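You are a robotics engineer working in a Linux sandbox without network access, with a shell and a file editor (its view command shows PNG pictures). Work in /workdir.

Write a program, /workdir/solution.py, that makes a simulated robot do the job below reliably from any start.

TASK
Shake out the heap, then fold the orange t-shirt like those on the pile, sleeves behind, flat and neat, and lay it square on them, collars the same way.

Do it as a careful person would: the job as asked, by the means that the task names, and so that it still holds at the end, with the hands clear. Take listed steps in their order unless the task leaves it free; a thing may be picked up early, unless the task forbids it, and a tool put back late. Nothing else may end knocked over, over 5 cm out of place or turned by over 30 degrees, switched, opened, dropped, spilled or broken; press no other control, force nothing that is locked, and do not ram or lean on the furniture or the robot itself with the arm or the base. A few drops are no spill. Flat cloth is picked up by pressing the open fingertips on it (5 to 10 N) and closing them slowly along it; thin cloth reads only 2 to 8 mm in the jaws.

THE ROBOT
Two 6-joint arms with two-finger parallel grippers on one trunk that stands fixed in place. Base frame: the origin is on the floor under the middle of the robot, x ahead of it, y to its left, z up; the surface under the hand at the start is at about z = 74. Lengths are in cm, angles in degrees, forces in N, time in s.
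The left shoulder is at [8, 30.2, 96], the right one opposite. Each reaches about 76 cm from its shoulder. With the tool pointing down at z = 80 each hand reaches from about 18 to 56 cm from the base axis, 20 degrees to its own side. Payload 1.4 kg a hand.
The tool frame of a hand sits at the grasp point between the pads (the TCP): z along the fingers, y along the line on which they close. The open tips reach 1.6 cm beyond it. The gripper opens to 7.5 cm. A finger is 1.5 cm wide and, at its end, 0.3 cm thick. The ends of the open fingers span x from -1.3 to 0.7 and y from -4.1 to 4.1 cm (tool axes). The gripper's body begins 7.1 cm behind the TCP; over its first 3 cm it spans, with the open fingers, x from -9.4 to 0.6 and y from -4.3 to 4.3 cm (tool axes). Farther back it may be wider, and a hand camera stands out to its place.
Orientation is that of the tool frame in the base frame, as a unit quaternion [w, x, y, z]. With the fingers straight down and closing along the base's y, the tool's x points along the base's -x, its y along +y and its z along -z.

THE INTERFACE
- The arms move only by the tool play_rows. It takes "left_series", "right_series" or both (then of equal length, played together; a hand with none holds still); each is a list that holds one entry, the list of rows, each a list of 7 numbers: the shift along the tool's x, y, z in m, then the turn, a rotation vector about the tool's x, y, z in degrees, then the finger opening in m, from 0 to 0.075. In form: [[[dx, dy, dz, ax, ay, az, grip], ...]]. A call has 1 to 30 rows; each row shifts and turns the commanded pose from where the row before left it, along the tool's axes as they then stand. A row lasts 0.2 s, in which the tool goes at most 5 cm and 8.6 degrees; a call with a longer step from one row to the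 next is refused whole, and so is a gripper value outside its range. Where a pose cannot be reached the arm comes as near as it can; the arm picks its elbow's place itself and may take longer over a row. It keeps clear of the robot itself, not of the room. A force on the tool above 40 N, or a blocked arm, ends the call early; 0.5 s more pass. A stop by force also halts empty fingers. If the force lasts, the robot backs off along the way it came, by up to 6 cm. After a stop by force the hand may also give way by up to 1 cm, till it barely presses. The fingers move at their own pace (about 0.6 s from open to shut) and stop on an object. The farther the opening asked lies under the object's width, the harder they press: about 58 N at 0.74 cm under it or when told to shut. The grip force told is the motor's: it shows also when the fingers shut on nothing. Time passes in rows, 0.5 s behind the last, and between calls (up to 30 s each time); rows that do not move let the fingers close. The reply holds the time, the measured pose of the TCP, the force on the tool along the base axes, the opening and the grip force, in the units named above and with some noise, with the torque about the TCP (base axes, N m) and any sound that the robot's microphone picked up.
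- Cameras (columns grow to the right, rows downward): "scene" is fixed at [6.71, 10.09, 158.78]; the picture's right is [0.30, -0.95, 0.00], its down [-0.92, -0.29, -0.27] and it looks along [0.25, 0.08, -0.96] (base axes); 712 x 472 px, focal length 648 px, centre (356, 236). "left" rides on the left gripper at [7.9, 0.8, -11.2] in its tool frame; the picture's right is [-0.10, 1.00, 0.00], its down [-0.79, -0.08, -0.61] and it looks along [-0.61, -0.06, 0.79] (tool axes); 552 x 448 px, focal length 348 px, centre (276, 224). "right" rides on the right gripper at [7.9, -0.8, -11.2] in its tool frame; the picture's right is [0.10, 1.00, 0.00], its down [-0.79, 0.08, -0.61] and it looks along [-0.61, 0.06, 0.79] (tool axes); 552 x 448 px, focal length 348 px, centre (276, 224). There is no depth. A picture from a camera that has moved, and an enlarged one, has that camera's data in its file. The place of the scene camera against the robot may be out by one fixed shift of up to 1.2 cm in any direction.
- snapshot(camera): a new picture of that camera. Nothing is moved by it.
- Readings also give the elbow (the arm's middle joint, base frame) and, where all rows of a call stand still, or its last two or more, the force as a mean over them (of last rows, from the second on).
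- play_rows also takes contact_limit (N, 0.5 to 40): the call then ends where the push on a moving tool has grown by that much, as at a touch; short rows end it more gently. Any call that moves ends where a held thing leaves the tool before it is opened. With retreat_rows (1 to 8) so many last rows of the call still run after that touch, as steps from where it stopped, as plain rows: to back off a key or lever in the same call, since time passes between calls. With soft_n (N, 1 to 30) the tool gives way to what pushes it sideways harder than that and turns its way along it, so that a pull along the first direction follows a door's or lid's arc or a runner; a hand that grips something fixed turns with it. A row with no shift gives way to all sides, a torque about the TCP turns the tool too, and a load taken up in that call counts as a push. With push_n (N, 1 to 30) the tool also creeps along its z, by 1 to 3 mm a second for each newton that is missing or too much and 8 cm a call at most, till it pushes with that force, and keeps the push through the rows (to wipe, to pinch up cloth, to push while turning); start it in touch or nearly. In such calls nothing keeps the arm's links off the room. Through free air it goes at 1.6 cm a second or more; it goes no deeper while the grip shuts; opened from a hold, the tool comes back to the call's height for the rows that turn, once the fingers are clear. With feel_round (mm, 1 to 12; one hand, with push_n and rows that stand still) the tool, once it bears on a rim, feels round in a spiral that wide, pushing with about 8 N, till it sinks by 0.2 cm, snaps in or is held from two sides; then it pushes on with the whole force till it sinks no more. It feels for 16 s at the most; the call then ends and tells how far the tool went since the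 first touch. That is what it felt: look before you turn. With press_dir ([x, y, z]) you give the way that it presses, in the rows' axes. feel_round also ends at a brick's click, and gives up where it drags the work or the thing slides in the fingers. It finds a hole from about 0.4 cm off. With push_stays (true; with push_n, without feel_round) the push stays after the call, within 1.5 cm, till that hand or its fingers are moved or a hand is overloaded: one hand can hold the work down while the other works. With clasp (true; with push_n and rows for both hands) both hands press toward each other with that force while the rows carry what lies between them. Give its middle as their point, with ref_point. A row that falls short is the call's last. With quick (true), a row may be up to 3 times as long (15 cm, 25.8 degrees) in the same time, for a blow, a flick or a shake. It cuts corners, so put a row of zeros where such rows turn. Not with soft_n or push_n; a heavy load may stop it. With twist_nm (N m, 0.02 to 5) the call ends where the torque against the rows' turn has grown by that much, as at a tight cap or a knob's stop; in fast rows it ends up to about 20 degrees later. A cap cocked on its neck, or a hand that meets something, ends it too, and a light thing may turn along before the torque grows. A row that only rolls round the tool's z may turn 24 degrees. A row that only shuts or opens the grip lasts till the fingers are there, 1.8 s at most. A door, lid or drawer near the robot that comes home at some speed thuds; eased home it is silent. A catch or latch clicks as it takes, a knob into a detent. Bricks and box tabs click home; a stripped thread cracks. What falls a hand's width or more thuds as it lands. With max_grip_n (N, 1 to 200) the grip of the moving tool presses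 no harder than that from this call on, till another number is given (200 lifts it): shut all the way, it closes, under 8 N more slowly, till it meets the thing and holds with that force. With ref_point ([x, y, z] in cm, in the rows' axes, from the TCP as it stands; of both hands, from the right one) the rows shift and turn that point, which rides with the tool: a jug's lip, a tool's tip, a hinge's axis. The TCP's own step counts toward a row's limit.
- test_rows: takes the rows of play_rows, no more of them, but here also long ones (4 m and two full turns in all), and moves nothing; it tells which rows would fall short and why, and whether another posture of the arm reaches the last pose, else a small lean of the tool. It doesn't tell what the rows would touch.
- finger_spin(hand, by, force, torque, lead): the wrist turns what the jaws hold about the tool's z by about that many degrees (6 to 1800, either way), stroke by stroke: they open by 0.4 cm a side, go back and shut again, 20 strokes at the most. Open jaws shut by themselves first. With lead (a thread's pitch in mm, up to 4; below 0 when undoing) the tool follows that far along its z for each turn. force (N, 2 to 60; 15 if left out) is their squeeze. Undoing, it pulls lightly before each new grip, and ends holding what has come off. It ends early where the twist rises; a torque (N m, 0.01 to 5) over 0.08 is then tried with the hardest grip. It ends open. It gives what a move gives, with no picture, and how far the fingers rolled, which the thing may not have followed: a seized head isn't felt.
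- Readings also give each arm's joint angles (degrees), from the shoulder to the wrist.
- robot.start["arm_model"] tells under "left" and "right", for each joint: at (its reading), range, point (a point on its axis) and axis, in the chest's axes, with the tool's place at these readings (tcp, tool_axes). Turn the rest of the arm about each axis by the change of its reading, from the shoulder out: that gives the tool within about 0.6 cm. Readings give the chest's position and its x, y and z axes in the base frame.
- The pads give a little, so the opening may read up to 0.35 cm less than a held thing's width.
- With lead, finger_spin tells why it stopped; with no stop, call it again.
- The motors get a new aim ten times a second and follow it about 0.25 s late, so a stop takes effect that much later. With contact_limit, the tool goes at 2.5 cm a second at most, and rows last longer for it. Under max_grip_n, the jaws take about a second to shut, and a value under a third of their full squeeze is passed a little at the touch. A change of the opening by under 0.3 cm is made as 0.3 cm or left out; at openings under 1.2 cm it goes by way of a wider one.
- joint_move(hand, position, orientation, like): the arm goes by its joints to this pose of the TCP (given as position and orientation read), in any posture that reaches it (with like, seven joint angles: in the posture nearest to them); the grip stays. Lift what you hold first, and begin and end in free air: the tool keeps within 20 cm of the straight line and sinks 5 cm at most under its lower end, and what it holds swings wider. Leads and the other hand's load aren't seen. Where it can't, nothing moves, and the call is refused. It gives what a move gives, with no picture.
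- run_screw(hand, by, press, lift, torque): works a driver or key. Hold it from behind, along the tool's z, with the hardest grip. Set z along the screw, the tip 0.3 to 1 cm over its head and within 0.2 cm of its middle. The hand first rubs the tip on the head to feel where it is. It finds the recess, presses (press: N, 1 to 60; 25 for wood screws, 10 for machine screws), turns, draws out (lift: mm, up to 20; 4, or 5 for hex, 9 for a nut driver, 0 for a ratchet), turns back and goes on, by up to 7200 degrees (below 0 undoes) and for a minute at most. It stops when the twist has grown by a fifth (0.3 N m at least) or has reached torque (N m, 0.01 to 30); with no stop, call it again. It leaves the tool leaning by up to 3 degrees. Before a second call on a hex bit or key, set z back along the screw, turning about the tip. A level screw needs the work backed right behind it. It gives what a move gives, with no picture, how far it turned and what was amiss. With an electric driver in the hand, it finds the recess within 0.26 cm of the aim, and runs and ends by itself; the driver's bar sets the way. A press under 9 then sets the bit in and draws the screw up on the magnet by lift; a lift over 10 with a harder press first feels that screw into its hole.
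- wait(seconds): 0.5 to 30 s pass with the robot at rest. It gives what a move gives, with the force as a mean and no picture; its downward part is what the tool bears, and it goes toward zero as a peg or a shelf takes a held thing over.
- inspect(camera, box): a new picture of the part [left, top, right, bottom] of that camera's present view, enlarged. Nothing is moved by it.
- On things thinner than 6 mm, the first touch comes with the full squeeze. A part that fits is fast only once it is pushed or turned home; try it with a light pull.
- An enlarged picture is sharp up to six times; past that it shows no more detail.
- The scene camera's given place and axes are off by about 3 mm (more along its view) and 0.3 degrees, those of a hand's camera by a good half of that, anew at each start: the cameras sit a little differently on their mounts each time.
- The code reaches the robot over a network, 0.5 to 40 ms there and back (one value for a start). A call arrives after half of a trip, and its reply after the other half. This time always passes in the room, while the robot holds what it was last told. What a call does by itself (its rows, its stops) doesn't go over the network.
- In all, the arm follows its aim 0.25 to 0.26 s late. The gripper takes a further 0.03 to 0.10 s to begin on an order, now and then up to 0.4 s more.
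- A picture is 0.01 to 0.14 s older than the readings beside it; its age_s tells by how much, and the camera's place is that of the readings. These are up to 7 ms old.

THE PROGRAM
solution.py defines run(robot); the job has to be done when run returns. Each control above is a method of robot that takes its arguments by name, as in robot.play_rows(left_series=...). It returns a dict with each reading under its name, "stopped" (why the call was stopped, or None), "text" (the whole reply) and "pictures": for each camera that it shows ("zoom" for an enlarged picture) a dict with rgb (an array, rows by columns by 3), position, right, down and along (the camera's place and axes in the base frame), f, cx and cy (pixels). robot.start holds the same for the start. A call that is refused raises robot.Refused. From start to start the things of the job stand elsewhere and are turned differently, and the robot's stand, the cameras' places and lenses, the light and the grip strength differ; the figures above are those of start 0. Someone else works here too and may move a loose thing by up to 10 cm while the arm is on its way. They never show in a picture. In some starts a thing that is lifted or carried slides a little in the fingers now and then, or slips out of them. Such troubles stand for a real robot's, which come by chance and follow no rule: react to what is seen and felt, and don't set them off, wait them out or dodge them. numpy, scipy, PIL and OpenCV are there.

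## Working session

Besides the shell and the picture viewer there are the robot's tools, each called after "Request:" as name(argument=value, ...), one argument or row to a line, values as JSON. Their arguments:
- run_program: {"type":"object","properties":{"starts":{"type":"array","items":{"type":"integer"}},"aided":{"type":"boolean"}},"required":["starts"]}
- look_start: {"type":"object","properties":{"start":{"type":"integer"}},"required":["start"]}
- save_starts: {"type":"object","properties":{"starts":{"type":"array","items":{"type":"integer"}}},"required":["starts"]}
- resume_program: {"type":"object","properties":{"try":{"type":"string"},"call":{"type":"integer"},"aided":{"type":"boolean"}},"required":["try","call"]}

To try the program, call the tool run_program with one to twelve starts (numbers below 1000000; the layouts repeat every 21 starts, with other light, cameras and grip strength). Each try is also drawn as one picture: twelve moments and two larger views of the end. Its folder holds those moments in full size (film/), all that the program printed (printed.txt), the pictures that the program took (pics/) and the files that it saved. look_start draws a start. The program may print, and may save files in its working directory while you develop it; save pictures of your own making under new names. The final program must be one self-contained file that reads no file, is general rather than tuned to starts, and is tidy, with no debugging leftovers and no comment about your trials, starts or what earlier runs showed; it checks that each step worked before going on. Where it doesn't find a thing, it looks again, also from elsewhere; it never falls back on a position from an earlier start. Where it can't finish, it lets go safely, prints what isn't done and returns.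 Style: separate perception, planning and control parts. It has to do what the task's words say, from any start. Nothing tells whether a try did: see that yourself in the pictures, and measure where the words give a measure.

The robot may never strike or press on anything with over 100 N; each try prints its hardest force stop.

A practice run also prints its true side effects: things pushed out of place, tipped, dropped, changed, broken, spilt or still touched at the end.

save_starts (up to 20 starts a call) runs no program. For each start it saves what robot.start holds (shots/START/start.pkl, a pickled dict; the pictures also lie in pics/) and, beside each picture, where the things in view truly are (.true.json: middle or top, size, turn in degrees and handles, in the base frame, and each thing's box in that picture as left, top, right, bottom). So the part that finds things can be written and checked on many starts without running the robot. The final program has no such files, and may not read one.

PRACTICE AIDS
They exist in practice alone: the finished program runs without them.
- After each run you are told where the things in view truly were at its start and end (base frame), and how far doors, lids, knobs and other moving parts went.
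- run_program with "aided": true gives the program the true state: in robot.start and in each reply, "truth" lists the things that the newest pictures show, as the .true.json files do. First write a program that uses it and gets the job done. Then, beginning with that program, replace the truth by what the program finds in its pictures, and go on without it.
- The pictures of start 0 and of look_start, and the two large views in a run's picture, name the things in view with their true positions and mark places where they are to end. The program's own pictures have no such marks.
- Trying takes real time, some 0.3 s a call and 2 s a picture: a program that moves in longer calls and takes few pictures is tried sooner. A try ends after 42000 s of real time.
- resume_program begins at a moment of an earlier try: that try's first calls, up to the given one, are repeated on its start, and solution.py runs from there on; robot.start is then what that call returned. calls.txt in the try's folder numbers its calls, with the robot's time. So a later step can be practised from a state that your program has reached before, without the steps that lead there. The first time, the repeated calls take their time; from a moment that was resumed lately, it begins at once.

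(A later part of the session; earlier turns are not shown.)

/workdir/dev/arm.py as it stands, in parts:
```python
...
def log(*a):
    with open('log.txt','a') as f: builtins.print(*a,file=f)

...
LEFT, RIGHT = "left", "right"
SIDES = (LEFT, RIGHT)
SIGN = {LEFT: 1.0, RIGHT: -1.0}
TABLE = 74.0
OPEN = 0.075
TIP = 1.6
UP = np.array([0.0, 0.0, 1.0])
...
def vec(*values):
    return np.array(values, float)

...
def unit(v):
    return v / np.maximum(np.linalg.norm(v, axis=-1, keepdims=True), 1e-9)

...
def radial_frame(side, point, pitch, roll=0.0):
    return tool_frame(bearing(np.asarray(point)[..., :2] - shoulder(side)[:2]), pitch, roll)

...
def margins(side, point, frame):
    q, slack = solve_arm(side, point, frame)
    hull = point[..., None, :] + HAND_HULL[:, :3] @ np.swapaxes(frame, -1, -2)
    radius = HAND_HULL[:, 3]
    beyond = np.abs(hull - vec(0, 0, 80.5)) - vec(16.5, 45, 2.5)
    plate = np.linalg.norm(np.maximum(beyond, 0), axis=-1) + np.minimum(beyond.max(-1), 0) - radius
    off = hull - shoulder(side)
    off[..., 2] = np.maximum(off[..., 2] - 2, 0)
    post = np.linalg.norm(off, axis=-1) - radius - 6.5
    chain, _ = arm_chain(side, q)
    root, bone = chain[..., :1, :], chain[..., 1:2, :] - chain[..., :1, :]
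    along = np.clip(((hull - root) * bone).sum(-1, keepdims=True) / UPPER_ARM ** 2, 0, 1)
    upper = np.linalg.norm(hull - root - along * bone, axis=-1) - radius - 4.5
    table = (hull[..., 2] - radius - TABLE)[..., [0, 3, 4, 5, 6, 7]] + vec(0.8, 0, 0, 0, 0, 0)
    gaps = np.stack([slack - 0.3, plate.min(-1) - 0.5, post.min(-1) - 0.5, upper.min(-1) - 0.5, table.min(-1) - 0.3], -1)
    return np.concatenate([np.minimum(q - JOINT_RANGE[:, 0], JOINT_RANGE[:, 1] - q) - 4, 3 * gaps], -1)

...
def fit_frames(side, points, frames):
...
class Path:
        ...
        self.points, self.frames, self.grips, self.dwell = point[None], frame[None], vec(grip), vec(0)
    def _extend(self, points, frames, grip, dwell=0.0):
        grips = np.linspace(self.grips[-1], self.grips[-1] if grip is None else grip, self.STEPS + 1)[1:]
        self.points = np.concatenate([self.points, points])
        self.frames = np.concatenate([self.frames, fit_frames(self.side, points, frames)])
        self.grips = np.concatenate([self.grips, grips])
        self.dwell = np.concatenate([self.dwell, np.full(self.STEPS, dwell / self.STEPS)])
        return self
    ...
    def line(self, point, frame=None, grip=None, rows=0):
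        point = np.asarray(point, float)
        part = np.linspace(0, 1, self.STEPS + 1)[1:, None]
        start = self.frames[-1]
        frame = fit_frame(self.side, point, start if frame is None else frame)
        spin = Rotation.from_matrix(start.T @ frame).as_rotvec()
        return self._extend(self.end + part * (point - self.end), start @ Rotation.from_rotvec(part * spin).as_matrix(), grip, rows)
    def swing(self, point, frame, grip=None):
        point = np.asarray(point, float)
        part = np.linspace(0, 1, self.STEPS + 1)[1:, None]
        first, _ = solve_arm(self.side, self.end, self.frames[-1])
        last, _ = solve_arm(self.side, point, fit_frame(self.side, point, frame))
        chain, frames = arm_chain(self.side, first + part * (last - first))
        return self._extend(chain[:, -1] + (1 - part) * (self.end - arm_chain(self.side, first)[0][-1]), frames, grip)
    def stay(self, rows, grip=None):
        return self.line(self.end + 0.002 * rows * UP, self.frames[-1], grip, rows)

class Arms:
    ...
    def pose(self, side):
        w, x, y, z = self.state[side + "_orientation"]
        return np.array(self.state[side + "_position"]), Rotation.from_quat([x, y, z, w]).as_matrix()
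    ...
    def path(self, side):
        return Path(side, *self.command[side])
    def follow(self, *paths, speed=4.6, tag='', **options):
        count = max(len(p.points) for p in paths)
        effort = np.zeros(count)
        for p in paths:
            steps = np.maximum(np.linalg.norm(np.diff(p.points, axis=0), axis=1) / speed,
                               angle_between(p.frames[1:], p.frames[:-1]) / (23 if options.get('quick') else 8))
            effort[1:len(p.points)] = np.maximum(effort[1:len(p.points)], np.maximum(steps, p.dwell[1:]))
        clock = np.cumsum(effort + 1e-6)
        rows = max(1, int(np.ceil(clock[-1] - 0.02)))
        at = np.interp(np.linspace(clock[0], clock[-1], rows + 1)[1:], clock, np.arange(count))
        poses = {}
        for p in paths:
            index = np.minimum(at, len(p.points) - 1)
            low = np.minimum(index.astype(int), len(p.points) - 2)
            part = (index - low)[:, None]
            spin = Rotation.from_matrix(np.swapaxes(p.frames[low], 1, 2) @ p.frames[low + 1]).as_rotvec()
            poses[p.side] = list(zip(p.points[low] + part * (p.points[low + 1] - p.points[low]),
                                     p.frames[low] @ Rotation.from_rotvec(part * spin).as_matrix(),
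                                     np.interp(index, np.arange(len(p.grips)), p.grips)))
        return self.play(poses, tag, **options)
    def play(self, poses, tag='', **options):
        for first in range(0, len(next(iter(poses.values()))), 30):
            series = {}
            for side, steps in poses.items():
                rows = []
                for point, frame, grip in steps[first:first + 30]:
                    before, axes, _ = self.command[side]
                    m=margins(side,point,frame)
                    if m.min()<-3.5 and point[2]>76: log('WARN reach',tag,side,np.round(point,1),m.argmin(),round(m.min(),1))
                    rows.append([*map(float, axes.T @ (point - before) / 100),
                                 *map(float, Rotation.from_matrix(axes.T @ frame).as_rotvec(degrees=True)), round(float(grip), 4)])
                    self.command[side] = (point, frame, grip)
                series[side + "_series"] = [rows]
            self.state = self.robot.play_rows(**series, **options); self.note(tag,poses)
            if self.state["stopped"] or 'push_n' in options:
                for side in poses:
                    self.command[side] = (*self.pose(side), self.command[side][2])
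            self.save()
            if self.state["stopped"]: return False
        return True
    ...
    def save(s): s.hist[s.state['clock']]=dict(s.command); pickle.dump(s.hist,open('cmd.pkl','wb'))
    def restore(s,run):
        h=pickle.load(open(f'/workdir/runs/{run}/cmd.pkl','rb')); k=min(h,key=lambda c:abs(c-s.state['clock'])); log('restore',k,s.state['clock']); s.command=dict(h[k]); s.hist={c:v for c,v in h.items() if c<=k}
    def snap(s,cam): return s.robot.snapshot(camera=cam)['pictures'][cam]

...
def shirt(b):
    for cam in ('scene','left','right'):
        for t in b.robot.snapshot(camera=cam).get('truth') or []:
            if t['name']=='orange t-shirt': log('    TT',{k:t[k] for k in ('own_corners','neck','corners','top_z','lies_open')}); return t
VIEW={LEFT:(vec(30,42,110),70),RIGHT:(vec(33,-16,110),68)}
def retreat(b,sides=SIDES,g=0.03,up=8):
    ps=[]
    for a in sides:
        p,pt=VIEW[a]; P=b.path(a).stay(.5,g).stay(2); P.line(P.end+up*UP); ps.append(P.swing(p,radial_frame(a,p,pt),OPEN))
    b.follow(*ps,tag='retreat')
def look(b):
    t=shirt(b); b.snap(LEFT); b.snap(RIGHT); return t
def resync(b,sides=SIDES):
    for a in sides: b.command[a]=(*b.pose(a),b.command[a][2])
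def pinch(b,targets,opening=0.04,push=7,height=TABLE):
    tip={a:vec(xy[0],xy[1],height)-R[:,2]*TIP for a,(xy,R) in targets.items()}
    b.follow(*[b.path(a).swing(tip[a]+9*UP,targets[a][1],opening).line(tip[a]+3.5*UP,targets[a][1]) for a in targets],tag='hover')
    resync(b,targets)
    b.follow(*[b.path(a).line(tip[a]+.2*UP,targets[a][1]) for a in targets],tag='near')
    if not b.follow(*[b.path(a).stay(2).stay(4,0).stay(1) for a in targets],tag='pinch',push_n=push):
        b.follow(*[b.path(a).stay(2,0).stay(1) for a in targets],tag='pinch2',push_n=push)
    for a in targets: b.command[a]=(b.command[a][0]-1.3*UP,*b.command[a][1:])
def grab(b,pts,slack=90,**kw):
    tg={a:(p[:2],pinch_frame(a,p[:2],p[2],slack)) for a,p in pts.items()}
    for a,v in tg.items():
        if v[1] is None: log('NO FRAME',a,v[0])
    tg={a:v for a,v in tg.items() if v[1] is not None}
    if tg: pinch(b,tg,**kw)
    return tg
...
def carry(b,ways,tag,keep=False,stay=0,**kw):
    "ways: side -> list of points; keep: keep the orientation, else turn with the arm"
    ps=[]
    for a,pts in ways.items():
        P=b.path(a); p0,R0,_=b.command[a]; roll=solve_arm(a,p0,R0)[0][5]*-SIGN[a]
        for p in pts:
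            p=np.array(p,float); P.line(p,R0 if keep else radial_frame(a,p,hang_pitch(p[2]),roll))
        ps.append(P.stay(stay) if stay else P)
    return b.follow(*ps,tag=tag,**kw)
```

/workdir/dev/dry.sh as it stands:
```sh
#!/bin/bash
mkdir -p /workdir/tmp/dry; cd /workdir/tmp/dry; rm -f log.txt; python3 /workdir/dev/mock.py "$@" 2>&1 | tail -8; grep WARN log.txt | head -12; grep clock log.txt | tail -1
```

View /workdir/runs/013_start13/film.png

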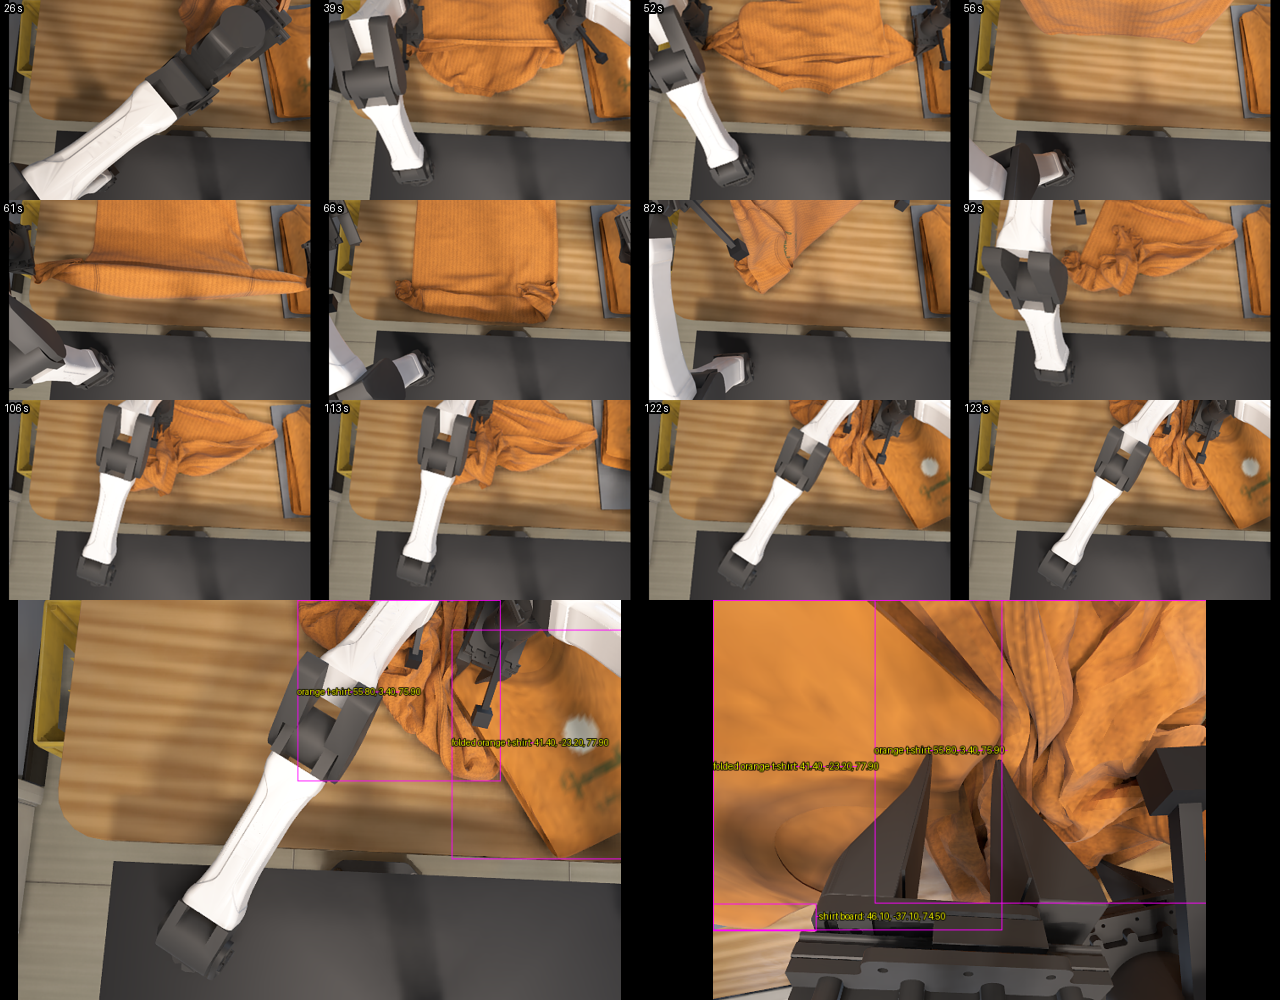

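```bash
cd /workdir
python3 - <<'E'
s=open('/workdir/dev/arm.py').read()
s=s.replace('''            if self.state["stopped"] or 'push_n' in options:
                for side in poses:
                    self.command[side] = (*self.pose(side), self.command[side][2])
            self.save()
            if self.state["stopped"]: return False''','''            short = self.state["stopped"] or "out of reach" in self.state["text"]
            if short:
                for side in poses:
                    self.command[side] = (*self.pose(side), self.command[side][2])
            self.save()
            if short: return False''')
s=s.replace("slack - 0.3,","slack - 0.7,")
s=s.replace('''    def stay(self, rows, grip=None):
        return self.line(self.end + 0.002 * rows * UP, self.frames[-1], grip, rows)''','''    def shift(self, step, rows=0, grip=None):
        part = np.linspace(0, 1, self.STEPS + 1)[1:, None]
        return self._extend(self.end + part * step, np.repeat(self.frames[-1:], self.STEPS, 0), grip, rows, False)
    def stay(self, rows, grip=None):
        return self.shift(0.02 * rows * UP, rows, grip)''')
s=s.replace('''    def _extend(self, points, frames, grip, dwell=0.0):
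        grips = np.linspace(self.grips[-1], self.grips[-1] if grip is None else grip, self.STEPS + 1)[1:]''','''    def _extend(self, points, frames, grip, dwell=0.0, fit=True):
        grips = np.full(self.STEPS, self.grips[-1] if grip is None else grip)''')
s=s.replace("fit_frames(self.side, points, frames)])","fit_frames(self.side, points, frames) if fit else frames])")
s=s.replace("np.interp(index, np.arange(len(p.grips)), p.grips)","p.grips[np.round(index).astype(int)]")
i=s.index('def pinch(b,targets'); j=s.index('def grab(')
s=s[:i]+'''def must(ok):
    if not ok: raise SystemExit('move cut short')
def pinch(b,targets,opening=0.04,depth=2.2,height=TABLE):
    tip={a:vec(xy[0],xy[1],height)-R[:,2]*TIP for a,(xy,R) in targets.items()}
    must(b.follow(*[b.path(a).swing(tip[a]+9*UP,targets[a][1],opening).line(tip[a]+3*UP,targets[a][1]) for a in targets],tag='hover'))
    fix={a:(tip[a]-b.pose(a)[0])*[.7,.7,0] for a in targets}
    if not b.follow(*[b.path(a).shift(fix[a]-2.5*UP,1).shift(-(depth+.5)*UP,2).stay(1).stay(3,0) for a in targets],tag='pinch'):
        must(b.follow(*[b.path(a).shift(-depth*UP,1,opening).stay(1).stay(3,0) for a in targets],tag='pinch2'))
'''+s[j:]
s=s.replace("    return b.follow(*ps,tag=tag,**kw)","    must(b.follow(*ps,tag=tag,**kw))")
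s=s.replace("P=b.path(a).stay(.5,g).stay(2);","P=b.path(a).stay(2,g);").replace("    b.follow(*ps,tag='retreat')","    b.follow(*ps,tag='retreat') or must(b.follow(*[b.path(a).swing(VIEW[a][0],radial_frame(a,*VIEW[a]),OPEN) for a in sides],tag='retreat2'))")
s=s.replace("P=b.path(a); p0,R0,_=b.command[a];","P=b.path(a); p0,R0,_=b.command[a]\n        P.shift(max(0,77-p0[2])*UP);")
open('/workdir/dev/arm.py','w').write(s)
E
cat > solution.py <<'E'
import sys; sys.path.insert(0,'/workdir/dev')
from arm import *
import arm
L,R=LEFT,RIGHT
def frame(t):
    h=np.array(t['own_corners'])[:2,:2]; n=np.array(t['neck'][:2]); m=h.mean(0); u=unit(n-m); v=vec(-u[1],u[0]); v*=np.sign(v[0])
    return n,h,u,v
def run(robot):
    try: go(robot)
    except SystemExit as e: log('ABORT',e)
def go(robot):
    b=Arms(robot); b.restore('011_start13'); resync(b)
    for a in SIDES: b.command[a]=(b.command[a][0]+vec(0,0,0),*b.command[a][1:])
    def pair(pts,half,yc): return {a:[(x,yc+SIGN[a]*half,z) for x,z in pts] for a in SIDES}
    carry(b,pair([(44,90),(46,130)],34.5,17),'lift')
    carry(b,pair([(52,128),(50,121),(26,97)],34.5,17),'lay',speed=3.5)
    p=vec(30,45,108)
    must(b.follow(b.path(L).line((28,45,84)).stay(2,.04).swing(p,radial_frame(L,p,70)),b.path(R).line((26,-20,88)),tag='drop')); t=shirt(b)
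    h=min(t['own_corners'][:2],key=lambda c:c[1])
    grab(b,{L:(h[0]-1,h[1]+1,90)})
    carry(b,{L:[(h[0],h[1]+3,90),(48,30,115),(36,55,136)],R:[(28,-22,95),(32,-15,120),(32,4,142)]},'lift2',stay=3); shirt(b)
    carry(b,{L:[(34,55,131),(52,55,112),(50,55,106),(24,55,81)],R:[(33,4,138),(52,4,120),(50,4,114),(24,4,89)]},'lay2',speed=3.5); shirt(b)
    arm.VIEW={L:(vec(28,56,110),65),R:(vec(33,-22,110),68)}
    carry(b,{L:[(23,55,78)],R:[(23,4,82)]},'down')
    retreat(b); t=look(b)
    n,h,u,v=frame(t); hn=h[h[:,0].argmin()]
    ps=n-13.5*v-2*u; ph=hn+9.3*v+1.5*u
    grab(b,{L:(*ph,0),R:(*ps,0)})
    x=max(24,ps[0]-4)
    carry(b,{L:[(ph[0]+2,ph[1]+1,81),(ph[0]+9,ph[1]+1,88),(ph[0]+8,ph[1]+1,85),(ph[0]-1,ph[1]+1,77.5)],R:[(ps[0]+3,ps[1]-1,85),(ps[0]+16,ps[1]-1,98),(ps[0]+15,ps[1]-1,93),(ps[0]-1,ps[1]-1,77.5)]},'nearfold',speed=3,keep=True)
    retreat(b); t=look(b)
    c=n-34*u
    grab(b,{L:(*(c+11.5*v),90),R:(*(c-11.5*v),90)})
    m=c+vec(2,-12)
    carry(b,{L:[(*(c+11.5*v),88),(*(m+12*v),105),(52,27,118)],R:[(*(c-11.5*v),88),(*(m-12*v),105),(52,3,118)]},'lift3',stay=2,speed=3.5); shirt(b)
    carry(b,{L:[(64,27,116),(62,27,109),(30,27,79)],R:[(64,3,116),(62,3,109),(30,3,79)]},'lay3',speed=3)
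    retreat(b); t=look(b)
E
export TRUTH="dict(own_corners=[[23,55,75],[52,-5,75],[70,43,74],[30,6,74]],neck=[45,-8,74])"; dev/dry.sh 13;  grep -v '^    T' tmp/dry/log.txt | cut -c1-120 | tail -32
```

```text
[retreat] real 0 clock 61.0 | l [ 28.  56. 110.] e[0. 0. 0.] 0d F[-0.2, 0.7, 0.5] gap 7.5 | r [ 33. -22. 110.] e[0. 0. 0.] 0d F[-0.1, 0.0, 0.4] gap 7.5
restore 32.2 0.0
[lift] real 0 clock 3.5 | l [ 46.   51.5 130. ] e[0. 0. 0.] 0d F[-0.2, 0.7, 0.5] gap 0.6 | r [ 46.  -17.5 130. ] e[0. 0.
[lay] real 0 clock 6.8 | l [26.  51.5 97. ] e[0. 0. 0.] 0d F[-0.2, 0.7, 0.5] gap 0.6 | r [ 26.  -17.5  97. ] e[0. 0. 0.]
[drop] real 0 clock 9.5 | l [ 30.  45. 108.] e[0. 0. 0.] 0d F[-0.2, 0.7, 0.5] gap 4.0 | r [ 26. -20.  88.] e[0. 0. 0.] 0
[hover] real 0 clock 13.2 | l [50.3 -4.  78.5] e[0. 0. 0.] 0d F[-0.2, 0.7, 0.5] gap 4.0
[pinch] real 0 clock 15.1 | l [50.3 -4.  73.3] e[0. 0. 0.] 0d F[-0.2, 0.7, 0.5] gap 0.6
[lift2] real 0 clock 21.2 | l [ 36.   55.  136.1] e[0. 0. 0.] 0d F[-0.2, 0.7, 0.5] gap 0.6 | r [ 32.    4.  142.1] e[0. 
[lay2] real 0 clock 26.5 | l [24. 55. 81.] e[0. 0. 0.] 0d F[-0.2, 0.7, 0.5] gap 0.6 | r [24.  4. 89.] e[0. 0. 0.] 0d F[-
[down] real 0 clock 27.4 | l [23. 55. 78.] e[0. 0. 0.] 0d F[-0.2, 0.7, 0.5] gap 0.6 | r [23.  4. 82.] e[0. 0. 0.] 0d F[-
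[retreat] real 0 clock 30.3 | l [ 28.  56. 110.] e[0. 0. 0.] 0d F[-0.2, 0.7, 0.5] gap 7.5 | r [ 33. -22. 110.] e[0. 0. 0
[hover] real 0 clock 33.0 | l [32.4 55.6 78.6] e[0. 0. 0.] 0d F[-0.2, 0.7, 0.5] gap 4.0 | r [31.4 -9.  78.6] e[0. 0. 0.]
[pinch] real 0 clock 34.9 | l [32.4 55.6 73.5] e[0. 0. 0.] 0d F[-0.2, 0.7, 0.5] gap 0.6 | r [31.4 -9.  73.5] e[0. 0. 0.]
[nearfold] real 0 clock 39.8 | l [31.4 56.6 77.5] e[0. 0. 0.] 0d F[-0.2, 0.7, 0.5] gap 0.6 | r [ 30.4 -10.   77.5] e[0. 
[retreat] real 0 clock 43.1 | l [ 28.  56. 110.] e[0. 0. 0.] 0d F[-0.2, 0.7, 0.5] gap 7.5 | r [ 33. -22. 110.] e[0. 0. 0
[hover] real 0 clock 46.4 | l [48.7 27.7 78.6] e[0. 0. 0.] 0d F[-0.2, 0.7, 0.5] gap 4.0 | r [26.6 22.2 78.5] e[0. 0. 0.]
[pinch] real 0 clock 48.3 | l [48.7 27.7 73.5] e[0. 0. 0.] 0d F[-0.2, 0.7, 0.5] gap 0.6 | r [26.6 22.2 73.4] e[0. 0. 0.]
[lift3] real 0 clock 53.0 | l [ 52.  27. 118.] e[0. 0. 0.] 0d F[-0.2, 0.7, 0.5] gap 0.6 | r [ 52.   3. 118.] e[0. 0. 0.]
[lay3] real 0 clock 57.9 | l [30. 27. 79.] e[0. 0. 0.] 0d F[-0.2, 0.7, 0.5] gap 0.6 | r [30.  3. 79.] e[0. 0. 0.] 0d F[-
[retreat] real 0 clock 61.0 | l [ 28.  56. 110.] e[0. 0. 0.] 0d F[-0.2, 0.7, 0.5] gap 7.5 | r [ 33. -22. 110.] e[0. 0. 0
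```

```bash
cd /workdir && python3 - <<'E'
s=open('solution.py').read()
s=s.replace("(36,55,136)],R:[(28,-22,95),(32,-15,120),(32,4,142)]","(42,55,136)],R:[(28,-22,95),(32,-15,120),(42,4,142)]")
s=s.replace("{L:[(34,55,131),(52,55,112),(50,55,106),(24,55,81)],R:[(33,4,138),(52,4,120),(50,4,114),(24,4,89)]}","{L:[(43,55,131),(60,55,112),(58,55,106),(25,55,80)],R:[(43,4,138),(60,4,120),(58,4,114),(25,4,89)]}")
s=s.replace("{L:[(23,55,78)],R:[(23,4,82)]}","{L:[(23.5,55,77.5)],R:[(22,4,81)]}")
open('solution.py','w').write(s)
E
dev/dry.sh 13
```

```text
WARN reach lift3 left [ 11.5  34.8 100.9] 9 -3.8
WARN reach lift3 left [ 11.6  34.7 101.1] 9 -6.4
WARN reach lift3 left [ 11.6  34.6 101.2] 9 -6.9
WARN reach lift3 left [ 11.6  34.5 101.4] 9 -4.4
WARN reach lift3 left [ 11.7  33.9 102.3] 9 -5.0
WARN reach lift3 left [ 11.7  33.8 102.4] 3 -10.5
WARN reach lift3 left [ 11.7  33.7 102.5] 3 -19.8
WARN reach lift3 left [ 11.8  33.7 102.5] 3 -26.8
WARN reach lift3 left [ 11.8  33.6 102.6] 3 -31.4
WARN reach lift3 left [ 11.8  33.6 102.7] 3 -34.2
WARN reach lift3 left [ 11.8  33.5 102.8] 3 -35.9
WARN reach lift3 left [ 11.8  33.5 102.9] 3 -36.8
[retreat] real 0 clock 66.4 | l [ 28.  56. 110.] e[0. 0. 0.] 0d F[-0.2, 0.7, 0.5] gap 7.5 | r [ 33. -22. 110.] e[0. 0. 0.] 0d F[-0.1, 0.0, 0.4] gap 7.5
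```

Request:
resume_program(
  try="011_start13",
  call=29,
  aided=true,
)

```text
start 13: the program ran to its end; ended at 117 s after 26 calls; force stops 1, the hardest at 40 N; side effects: shirt board was pushed out of place; promo tee is still touched; picture: runs/014_start13/film.png
truly, at the start (base frame, cm): orange t-shirt middle [31.6, 22.6, 78.6], its own corners (two of the hem, then the upper outer ends) [[21.8, 26.9, 74.2], [25.0, 25.0, 74.1], [22.0, 18.7, 77.0], [22.1, 20.0, 74.4]], the middle of its top edge [37.4, 20.5, 81.9], 12% lying open; folded orange t-shirt middle [43.3, -32.0, 77.9], turned -79.0 degrees; folded orange t-shirt middle [42.6, -31.5, 76.0], turned -82.0 degrees; shirt board middle [43.1, -31.8, 74.5], turned -81.0 degrees
truly, at the end (base frame, cm): orange t-shirt middle [45.9, 34.6, 77.0], its own corners (two of the hem, then the upper outer ends) [[48.0, 52.5, 74.2], [40.9, 46.4, 75.0], [49.7, 7.2, 75.4], [39.6, 36.6, 74.4]], the middle of its top edge [51.5, 13.7, 77.1], 26% lying open
```

```bash
cd /workdir && cut -c1-215 runs/014_start13/log.txt | grep -v '^    TT'; ls runs/014_start13/pics | grep png | tr '\n' ' '
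```

```text
restore 51.6 51.6
[lift] real 29 clock 54.5 | l [ 46.8  51.6 127.8] e[ 0.8  0.1 -2.2] 5d F[-1.6, -0.5, -2.8] gap 0.23 | r [ 45.4 -16.8 128.9] e[-0.6  0.7 -1.1] 2d F[-2.4, 0.1, -2.2] gap 0.19
    T [[45.4, 41.2, 78.5], [46.7, -3.7, 76.4], [47.0, -16.7, 125.6], [47.7, 52.9, 127.3]] neck [47.0, 18.2, 113.2] open 0.14
[lay] real 25 clock 57.8 | l [26.4 51.3 96.6] e[ 0.4 -0.2 -0.4] 3d F[2.8, 0.7, 0.1] gap 0.23 | r [ 26.6 -18.   96.6] e[ 0.6 -0.5 -0.4] 2d F[3.1, 1.9, 1.2] gap 0.19
    T [[53.2, 42.6, 74.2], [49.7, -2.5, 74.1], [26.1, -19.0, 94.0], [25.8, 51.9, 94.1]] neck [24.9, 16.5, 82.6] open 0.52
[drop] real 22 clock 60.6 | l [ 30.8  46.3 107.6] e[ 0.8  1.3 -0.4] 2d F[-0.6, -0.4, 0.1] gap 4.03 | r [ 26.5 -20.9  88.1] e[ 0.5 -0.9  0.1] 2d F[-0.9, 1.8, 2.8] gap 0.19
    T [[52.8, 42.5, 74.2], [49.7, -2.5, 74.1], [26.1, -21.7, 85.5], [24.8, 43.9, 74.8]] neck [22.4, 10.8, 74.4] open 0.56
[hover] real 29 clock 64.3 | l [47.2 -1.3 78.9] e[-1.1  0.2  0.4] 2d F[0.6, -1.6, 0.7] gap 4.03
    T [[52.8, 42.5, 74.2], [49.7, -2.5, 74.1], [26.1, -21.7, 85.4], [24.8, 43.9, 74.8]] neck [22.4, 10.8, 74.4] open 0.56
[pinch] real 85 clock 71.1 | l [48.6 -1.9 75.6] e[-0.5 -0.2  2.2] 2d F[-3.8, 2.9, 7.6] gap 0.46
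    T [[52.9, 42.2, 74.2], [50.9, -2.9, 74.2], [26.0, -21.8, 85.4], [24.8, 43.9, 74.8]] neck [22.4, 10.8, 74.4] open 0.56
[lift2] real 50 clock 76.2 | l [ 43.5  51.6 135. ] e[ 1.5 -3.4 -1.1] 9d F[-1.0, -10.3, -5.6] gap 0.46 | r [ 40.6   7.8 138. ] e[-1.4  3.8 -4. ] 8d F[-1.6, 4.0, -5.2] gap 0.17
    T [[42.8, 53.0, 91.1], [45.6, 53.2, 135.6], [43.4, 10.2, 135.5], [40.8, 36.0, 75.0]] neck [44.7, 19.6, 101.6] open 0.1
[lay2] real 55 clock 82.2 | l [24.7 50.8 81.1] e[-0.3 -4.2  1.1] 12d F[1.0, -7.0, 2.5] gap 0.42 | r [25.8  8.2 88.2] e[ 0.8  4.2 -0.8] 11d F[-0.6, 5.2, -0.6] gap 0.17
    T [[47.0, 53.6, 74.2], [26.3, 52.1, 77.2], [27.0, 7.4, 85.0], [38.6, 36.8, 74.1]] neck [52.8, 16.1, 74.6] open 0.43
[down] real 12 clock 83.1 | l [22.8 50.5 78.7] e[-0.7 -4.5  1.2] 13d F[1.3, -7.1, 2.6] gap 0.42 | r [22.4  7.5 80.8] e[ 0.4  3.5 -0.2] 9d F[-0.2, 6.8, 1.5] gap 0.17
    T [[46.7, 53.7, 74.2], [24.8, 51.5, 75.2], [23.7, 6.5, 77.6], [38.5, 36.8, 74.1]] neck [52.3, 16.0, 74.5] open 0.47
[retreat] real 14 clock 86.2 | l [ 28.7  57.2 109.3] e[ 0.7  1.2 -0.7] 1d F[-1.2, 0.0, -1.7] gap 7.45 | r [ 33.3 -22.  109.2] e[ 0.3  0.1 -0.8] 2d F[-1.2, 0.9, -1.6] gap 7.5
    T [[46.7, 53.7, 74.1], [27.9, 45.1, 75.0], [24.6, 9.7, 76.2], [38.3, 36.6, 74.1]] neck [52.5, 15.9, 74.5] open 0.44
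[hover] real 4 clock 89.2 | l [36.2 47.8 78.9] e[-0.7  0.3  0.3] 3d F[0.0, 0.3, 1.8] gap 3.95 | r [39.1 10.1 78. ] e[-0.2 -1.6 -0.5] 3d F[0.2, 0.5, 0.2] gap 4.01
    T [[46.7, 53.7, 74.1], [27.9, 45.1, 75.0], [24.6, 9.7, 76.2], [38.3, 36.6, 74.1]] neck [52.5, 15.9, 74.5] open 0.44
[pinch] real 11 clock 90.3 | l [36.9 48.1 76.3] e[-0.6  0.7  2.9] 2d F[1.0, 0.3, -2.6] gap 3.95 | r [40.  11.  76.5] e[ 0.5 -1.9  3.1] 3d F[6.4, 7.7, 2.2] gap 4.01
    ! stops so far: 1, the hardest at 40 N
    ! stopped in row 3 (right hand): the force on the tool passed its limit at 40 N (the readings are from after the stop); the commanded pose is now the measured one
    T [[46.7, 53.7, 74.2], [27.9, 45.1, 75.0], [24.6, 9.7, 76.2], [38.3, 36.6, 74.1]] neck [52.5, 15.9, 74.5] open 0.44
[pinch2] real 82 clock 96.9 | l [37.3 48.4 76. ] e[0.4 0.3 1.8] 1d F[0.0, -0.8, 3.8] gap 0.36 | r [40.4 11.2 76.3] e[0.3 0.2 2. ] 2d F[2.7, 3.3, 6.7] gap 0.32
    ! stops so far: 1, the hardest at 40 N
    T [[46.7, 53.7, 74.2], [28.1, 45.6, 75.2], [26.1, 8.9, 76.1], [38.3, 36.7, 74.1]] neck [52.4, 15.9, 74.7] open 0.43
[nearfold] real 52 clock 102.0 | l [36.2 48.1 77.9] e[ 0.2 -0.5  0.4] 1d F[4.5, 0.9, -1.5] gap 0.34 | r [38.6 11.2 77.8] e[0.2 0.  0.3] 3d F[-6.3, -8.4, 0.1] gap 0.29
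    ! stops so far: 1, the hardest at 40 N
    T [[46.6, 53.7, 74.2], [40.6, 46.3, 74.6], [49.5, 7.2, 75.3], [39.6, 36.6, 74.4]] neck [51.1, 13.6, 77.0] open 0.25
[retreat] real 26 clock 106.4 | l [ 28.3  56.3 110.3] e[0.3 0.3 0.3] 2d F[0.4, -1.3, -1.4] gap 7.5 | r [ 33.3 -22.1 109.9] e[ 0.3 -0.1 -0.1] 2d F[0.9, 0.7, 4.0] gap 7.5
    ! stops so far: 1, the hardest at 40 N
    T [[46.6, 53.6, 74.1], [40.8, 46.3, 74.7], [49.6, 7.2, 75.3], [39.6, 36.6, 74.4]] neck [51.4, 13.6, 77.1] open 0.26
NO FRAME right (np.float64(27.97916954317776), np.float64(42.11028183190289))
[hover] real 6 clock 109.0 | l [49.1 51.6 80.7] e[0.2 0.  2.1] 2d F[-6.6, -2.4, 0.5] gap 4.01
    ! stops so far: 1, the hardest at 40 N
    T [[46.6, 53.6, 74.1], [40.8, 46.3, 74.7], [49.6, 7.2, 75.3], [39.6, 36.6, 74.4]] neck [51.4, 13.6, 77.1] open 0.26
[pinch] real 39 clock 112.7 | l [49.4 51.8 76.3] e[0.6 0.2 2.9] 2d F[-2.1, -1.7, 6.5] gap 0.47
    ! stops so far: 1, the hardest at 40 N
    T [[46.3, 53.6, 74.1], [40.8, 46.3, 74.8], [49.6, 7.2, 75.3], [39.6, 36.6, 74.4]] neck [51.4, 13.7, 77.1] open 0.26
[lift3] real 41 clock 117.0 | l [48.8 51.8 86.6] e[ -2.7  15.4 -22. ] 32d F[-1.5, -0.4, -2.4] gap 0.47 | r [28.7 32.9 90.6] e[ -6.9  10.4 -17.9] 12d F[-1.6, -6.9, 0.1] gap 7.5
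    ! right hand out of reach, approached as far as the arm can: row 19 (row 19: the arm would meet the other arm; short by 2.3 cm and 3.0 degrees)
    ! stops so far: 1, the hardest at 40 N
    T [[48.0, 52.5, 74.2], [40.9, 46.4, 75.0], [49.7, 7.2, 75.4], [39.6, 36.6, 74.4]] neck [51.5, 13.7, 77.1] open 0.26
ABORT move cut short
045_scene.png 051_scene.png 054_scene.png 057_scene.png 058_left.png 059_right.png 067_scene.png 068_left.png 069_right.png 
```

View /workdir/runs/014_start13/film.png

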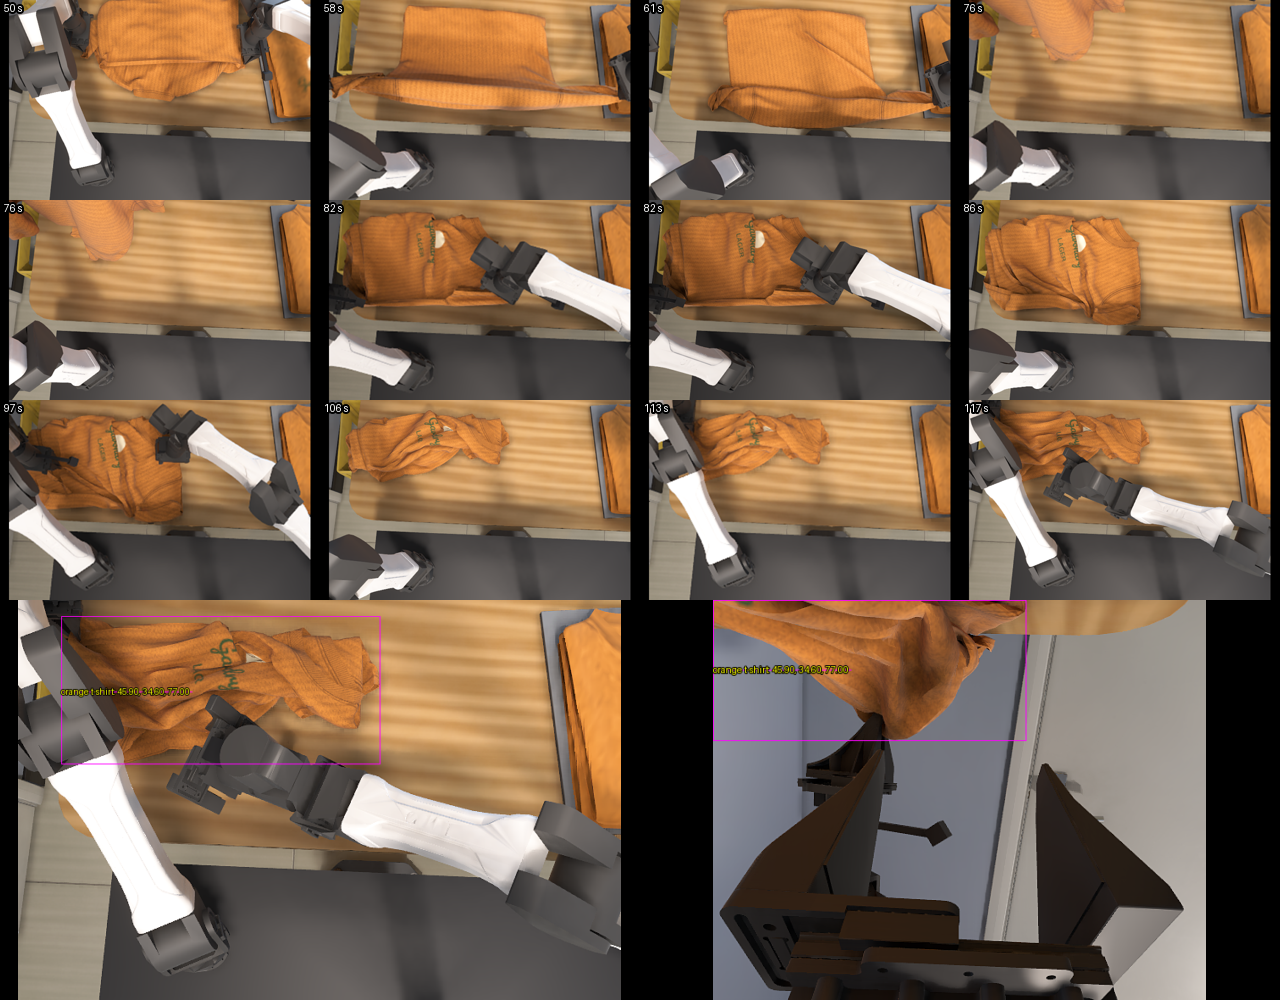

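```bash
cd /workdir
python3 - <<'E'
s=open('/workdir/dev/arm.py').read()
s=s.replace("return self.shift(0.02 * rows * UP, rows, grip)","return self.shift(0.11 * rows * UP, rows, grip)")
i=s.index('def pinch(b,targets'); j=s.index('def grab(')
s=s[:i]+'''def pinch(b,targets,opening=0.04,depth=2.4,height=TABLE):
    tip={a:vec(xy[0],xy[1],height)-R[:,2]*TIP for a,(xy,R) in targets.items()}
    must(b.follow(*[b.path(a).swing(tip[a]+9*UP,targets[a][1],opening).line(tip[a]+2.5*UP,targets[a][1]) for a in targets],tag='hover'))
    fix={a:(tip[a]-b.pose(a)[0])*[.7,.7,0] for a in targets}
    if not b.follow(*[b.path(a).shift(fix[a]-1.2*UP,1).shift(-(depth+1.3)*UP,3).stay(1).stay(2,0) for a in targets],tag='pinch'):
        must(b.follow(*[b.path(a).shift(-depth*UP,2,opening).stay(2,0) for a in targets],tag='pinch2'))
'''+s[j:]
open('/workdir/dev/arm.py','w').write(s)
E
cat > solution.py <<'E'
import sys; sys.path.insert(0,'/workdir/dev')
from arm import *
import arm
L,R=LEFT,RIGHT
def run(robot):
    try: go(robot)
    except SystemExit as e: log('ABORT',e)
def pair(pts,half,yc): return {a:[(x,yc+SIGN[a]*half,z) for x,z in pts] for a in SIDES}
def go(robot):
    b=Arms(robot); b.restore('011_start13'); resync(b); yc=14
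    arm.VIEW={L:(vec(26,48,110),72),R:(vec(28,-22,110),72)}
    carry(b,pair([(44,90),(46,130)],34.5,yc),'lift')
    carry(b,pair([(54,128),(52,121),(28,97),(27,90)],34.5,yc),'lay',speed=3.5)
    retreat(b); t=shirt(b)
    hl,hr=sorted(t['own_corners'][:2],key=lambda c:-c[1])
    grab(b,{L:(hl[0]-1,hl[1]-1,90),R:(hr[0]-1,hr[1]+1,90)})
    carry(b,pair([(50,90),(36,120),(22,141)],21,yc),'lift2',stay=2); shirt(b)
    carry(b,pair([(34,133),(50,116),(66,96),(68,86)],21,yc),'lay2',speed=3.5)
    retreat(b); t=look(b)
    n=np.array(t['neck']); x0=n[0]; yc=(n[1]+2*yc)/3
    sl,sr=sorted(t['own_corners'][2:],key=lambda c:-c[1])
    grab(b,{L:(sl[0],sl[1]-.5,90),R:(sr[0],sr[1]+.5,90)})
    carry(b,{a:[(s[0],s[1],80),(x0+12,yc+SIGN[a]*34,79)] for a,s in ((L,sl),(R,sr))},'sleeves out',keep=True,speed=3); t=shirt(b)
    for a in SIDES:
        carry(b,{a:[(x0+12.5,yc+SIGN[a]*(13.7+18.5*np.cos(th)),77.5+14*np.sin(th)) for th in np.linspace(0,np.pi,7)[1:]]},'fold',keep=True,speed=4)
        retreat(b,[a])
    t=look(b); n=np.array(t['neck'])
    grab(b,{a:(n[0]+2.5,n[1]+SIGN[a]*10.5,0) for a in SIDES},opening=.05)
    carry(b,pair([(30,90),(42,120),(52,141)],10,yc),'lift3',stay=3); shirt(b); b.snap(L); b.snap(R)
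    carry(b,pair([(53,137),(26,111)],10,yc),'lay3',speed=3.5); shirt(b)
    carry(b,pair([(28,106),(59,78)],10,yc),'lay4',speed=3.5)
    retreat(b); t=look(b)
E
export TRUTH="dict(own_corners=[[53,37,75],[52,-8,75],[40,40,74],[40,-10,74]],neck=[26,14,74])"; dev/dry.sh 13;  grep -v '^    T' tmp/dry/log.txt | cut -c1-60 | tail -32
```

```text
[retreat] real 0 clock 69.9 | l [ 26.  48. 110.] e[0. 0. 0.] 0d F[-0.2, 0.7, 0.5] gap 7.5 | r [ 28. -22. 110.] e[0. 0. 0.] 0d F[-0.1, 0.0, 0.4] gap 7.5
restore 32.2 0.0
[lift] real 0 clock 3.5 | l [ 46.   48.5 130. ] e[0. 0. 0.] 
[lay] real 0 clock 7.4 | l [27.  48.5 90. ] e[0. 0. 0.] 0d F
[retreat] real 0 clock 9.9 | l [ 26.  48. 110.] e[0. 0. 0.] 
[hover] real 0 clock 12.6 | l [52.  36.  78.1] e[0. 0. 0.] 0
[pinch] real 0 clock 14.5 | l [52.  36.  73.5] e[0. 0. 0.] 0
[lift2] real 0 clock 19.0 | l [ 22.   35.  141.2] e[0. 0. 0.
[lay2] real 0 clock 23.9 | l [68. 35. 86.] e[0. 0. 0.] 0d F[
[retreat] real 0 clock 27.4 | l [ 26.  48. 110.] e[0. 0. 0.]
[hover] real 0 clock 29.7 | l [40.  39.5 78.1] e[0. 0. 0.] 0
[pinch] real 0 clock 31.6 | l [40.  39.5 73.5] e[0. 0. 0.] 0
[sleeves out] real 0 clock 33.3 | l [38. 48. 79.] e[0. 0. 0.
[fold] real 0 clock 36.4 | l [38.5  9.2 77.5] e[0. 0. 0.] 0d
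[retreat] real 0 clock 40.1 | l [ 26.  48. 110.] e[0. 0. 0.]
[fold] real 0 clock 45.0 | r [38.5 18.8 77.5] e[0. 0. 0.] 0d
[retreat] real 0 clock 48.7 | r [ 28. -22. 110.] e[0. 0. 0.]
[hover] real 0 clock 52.8 | l [28.5 24.5 78.1] e[0. 0. 0.] 0
[pinch] real 0 clock 54.7 | l [28.5 24.5 73.5] e[0. 0. 0.] 0
[lift3] real 0 clock 59.4 | l [ 52.   24.  141.3] e[0. 0. 0.
[lay3] real 0 clock 62.5 | l [ 26.  24. 111.] e[0. 0. 0.] 0d
[lay4] real 0 clock 66.0 | l [59. 24. 78.] e[0. 0. 0.] 0d F[
[retreat] real 0 clock 69.9 | l [ 26.  48. 110.] e[0. 0. 0.]
```

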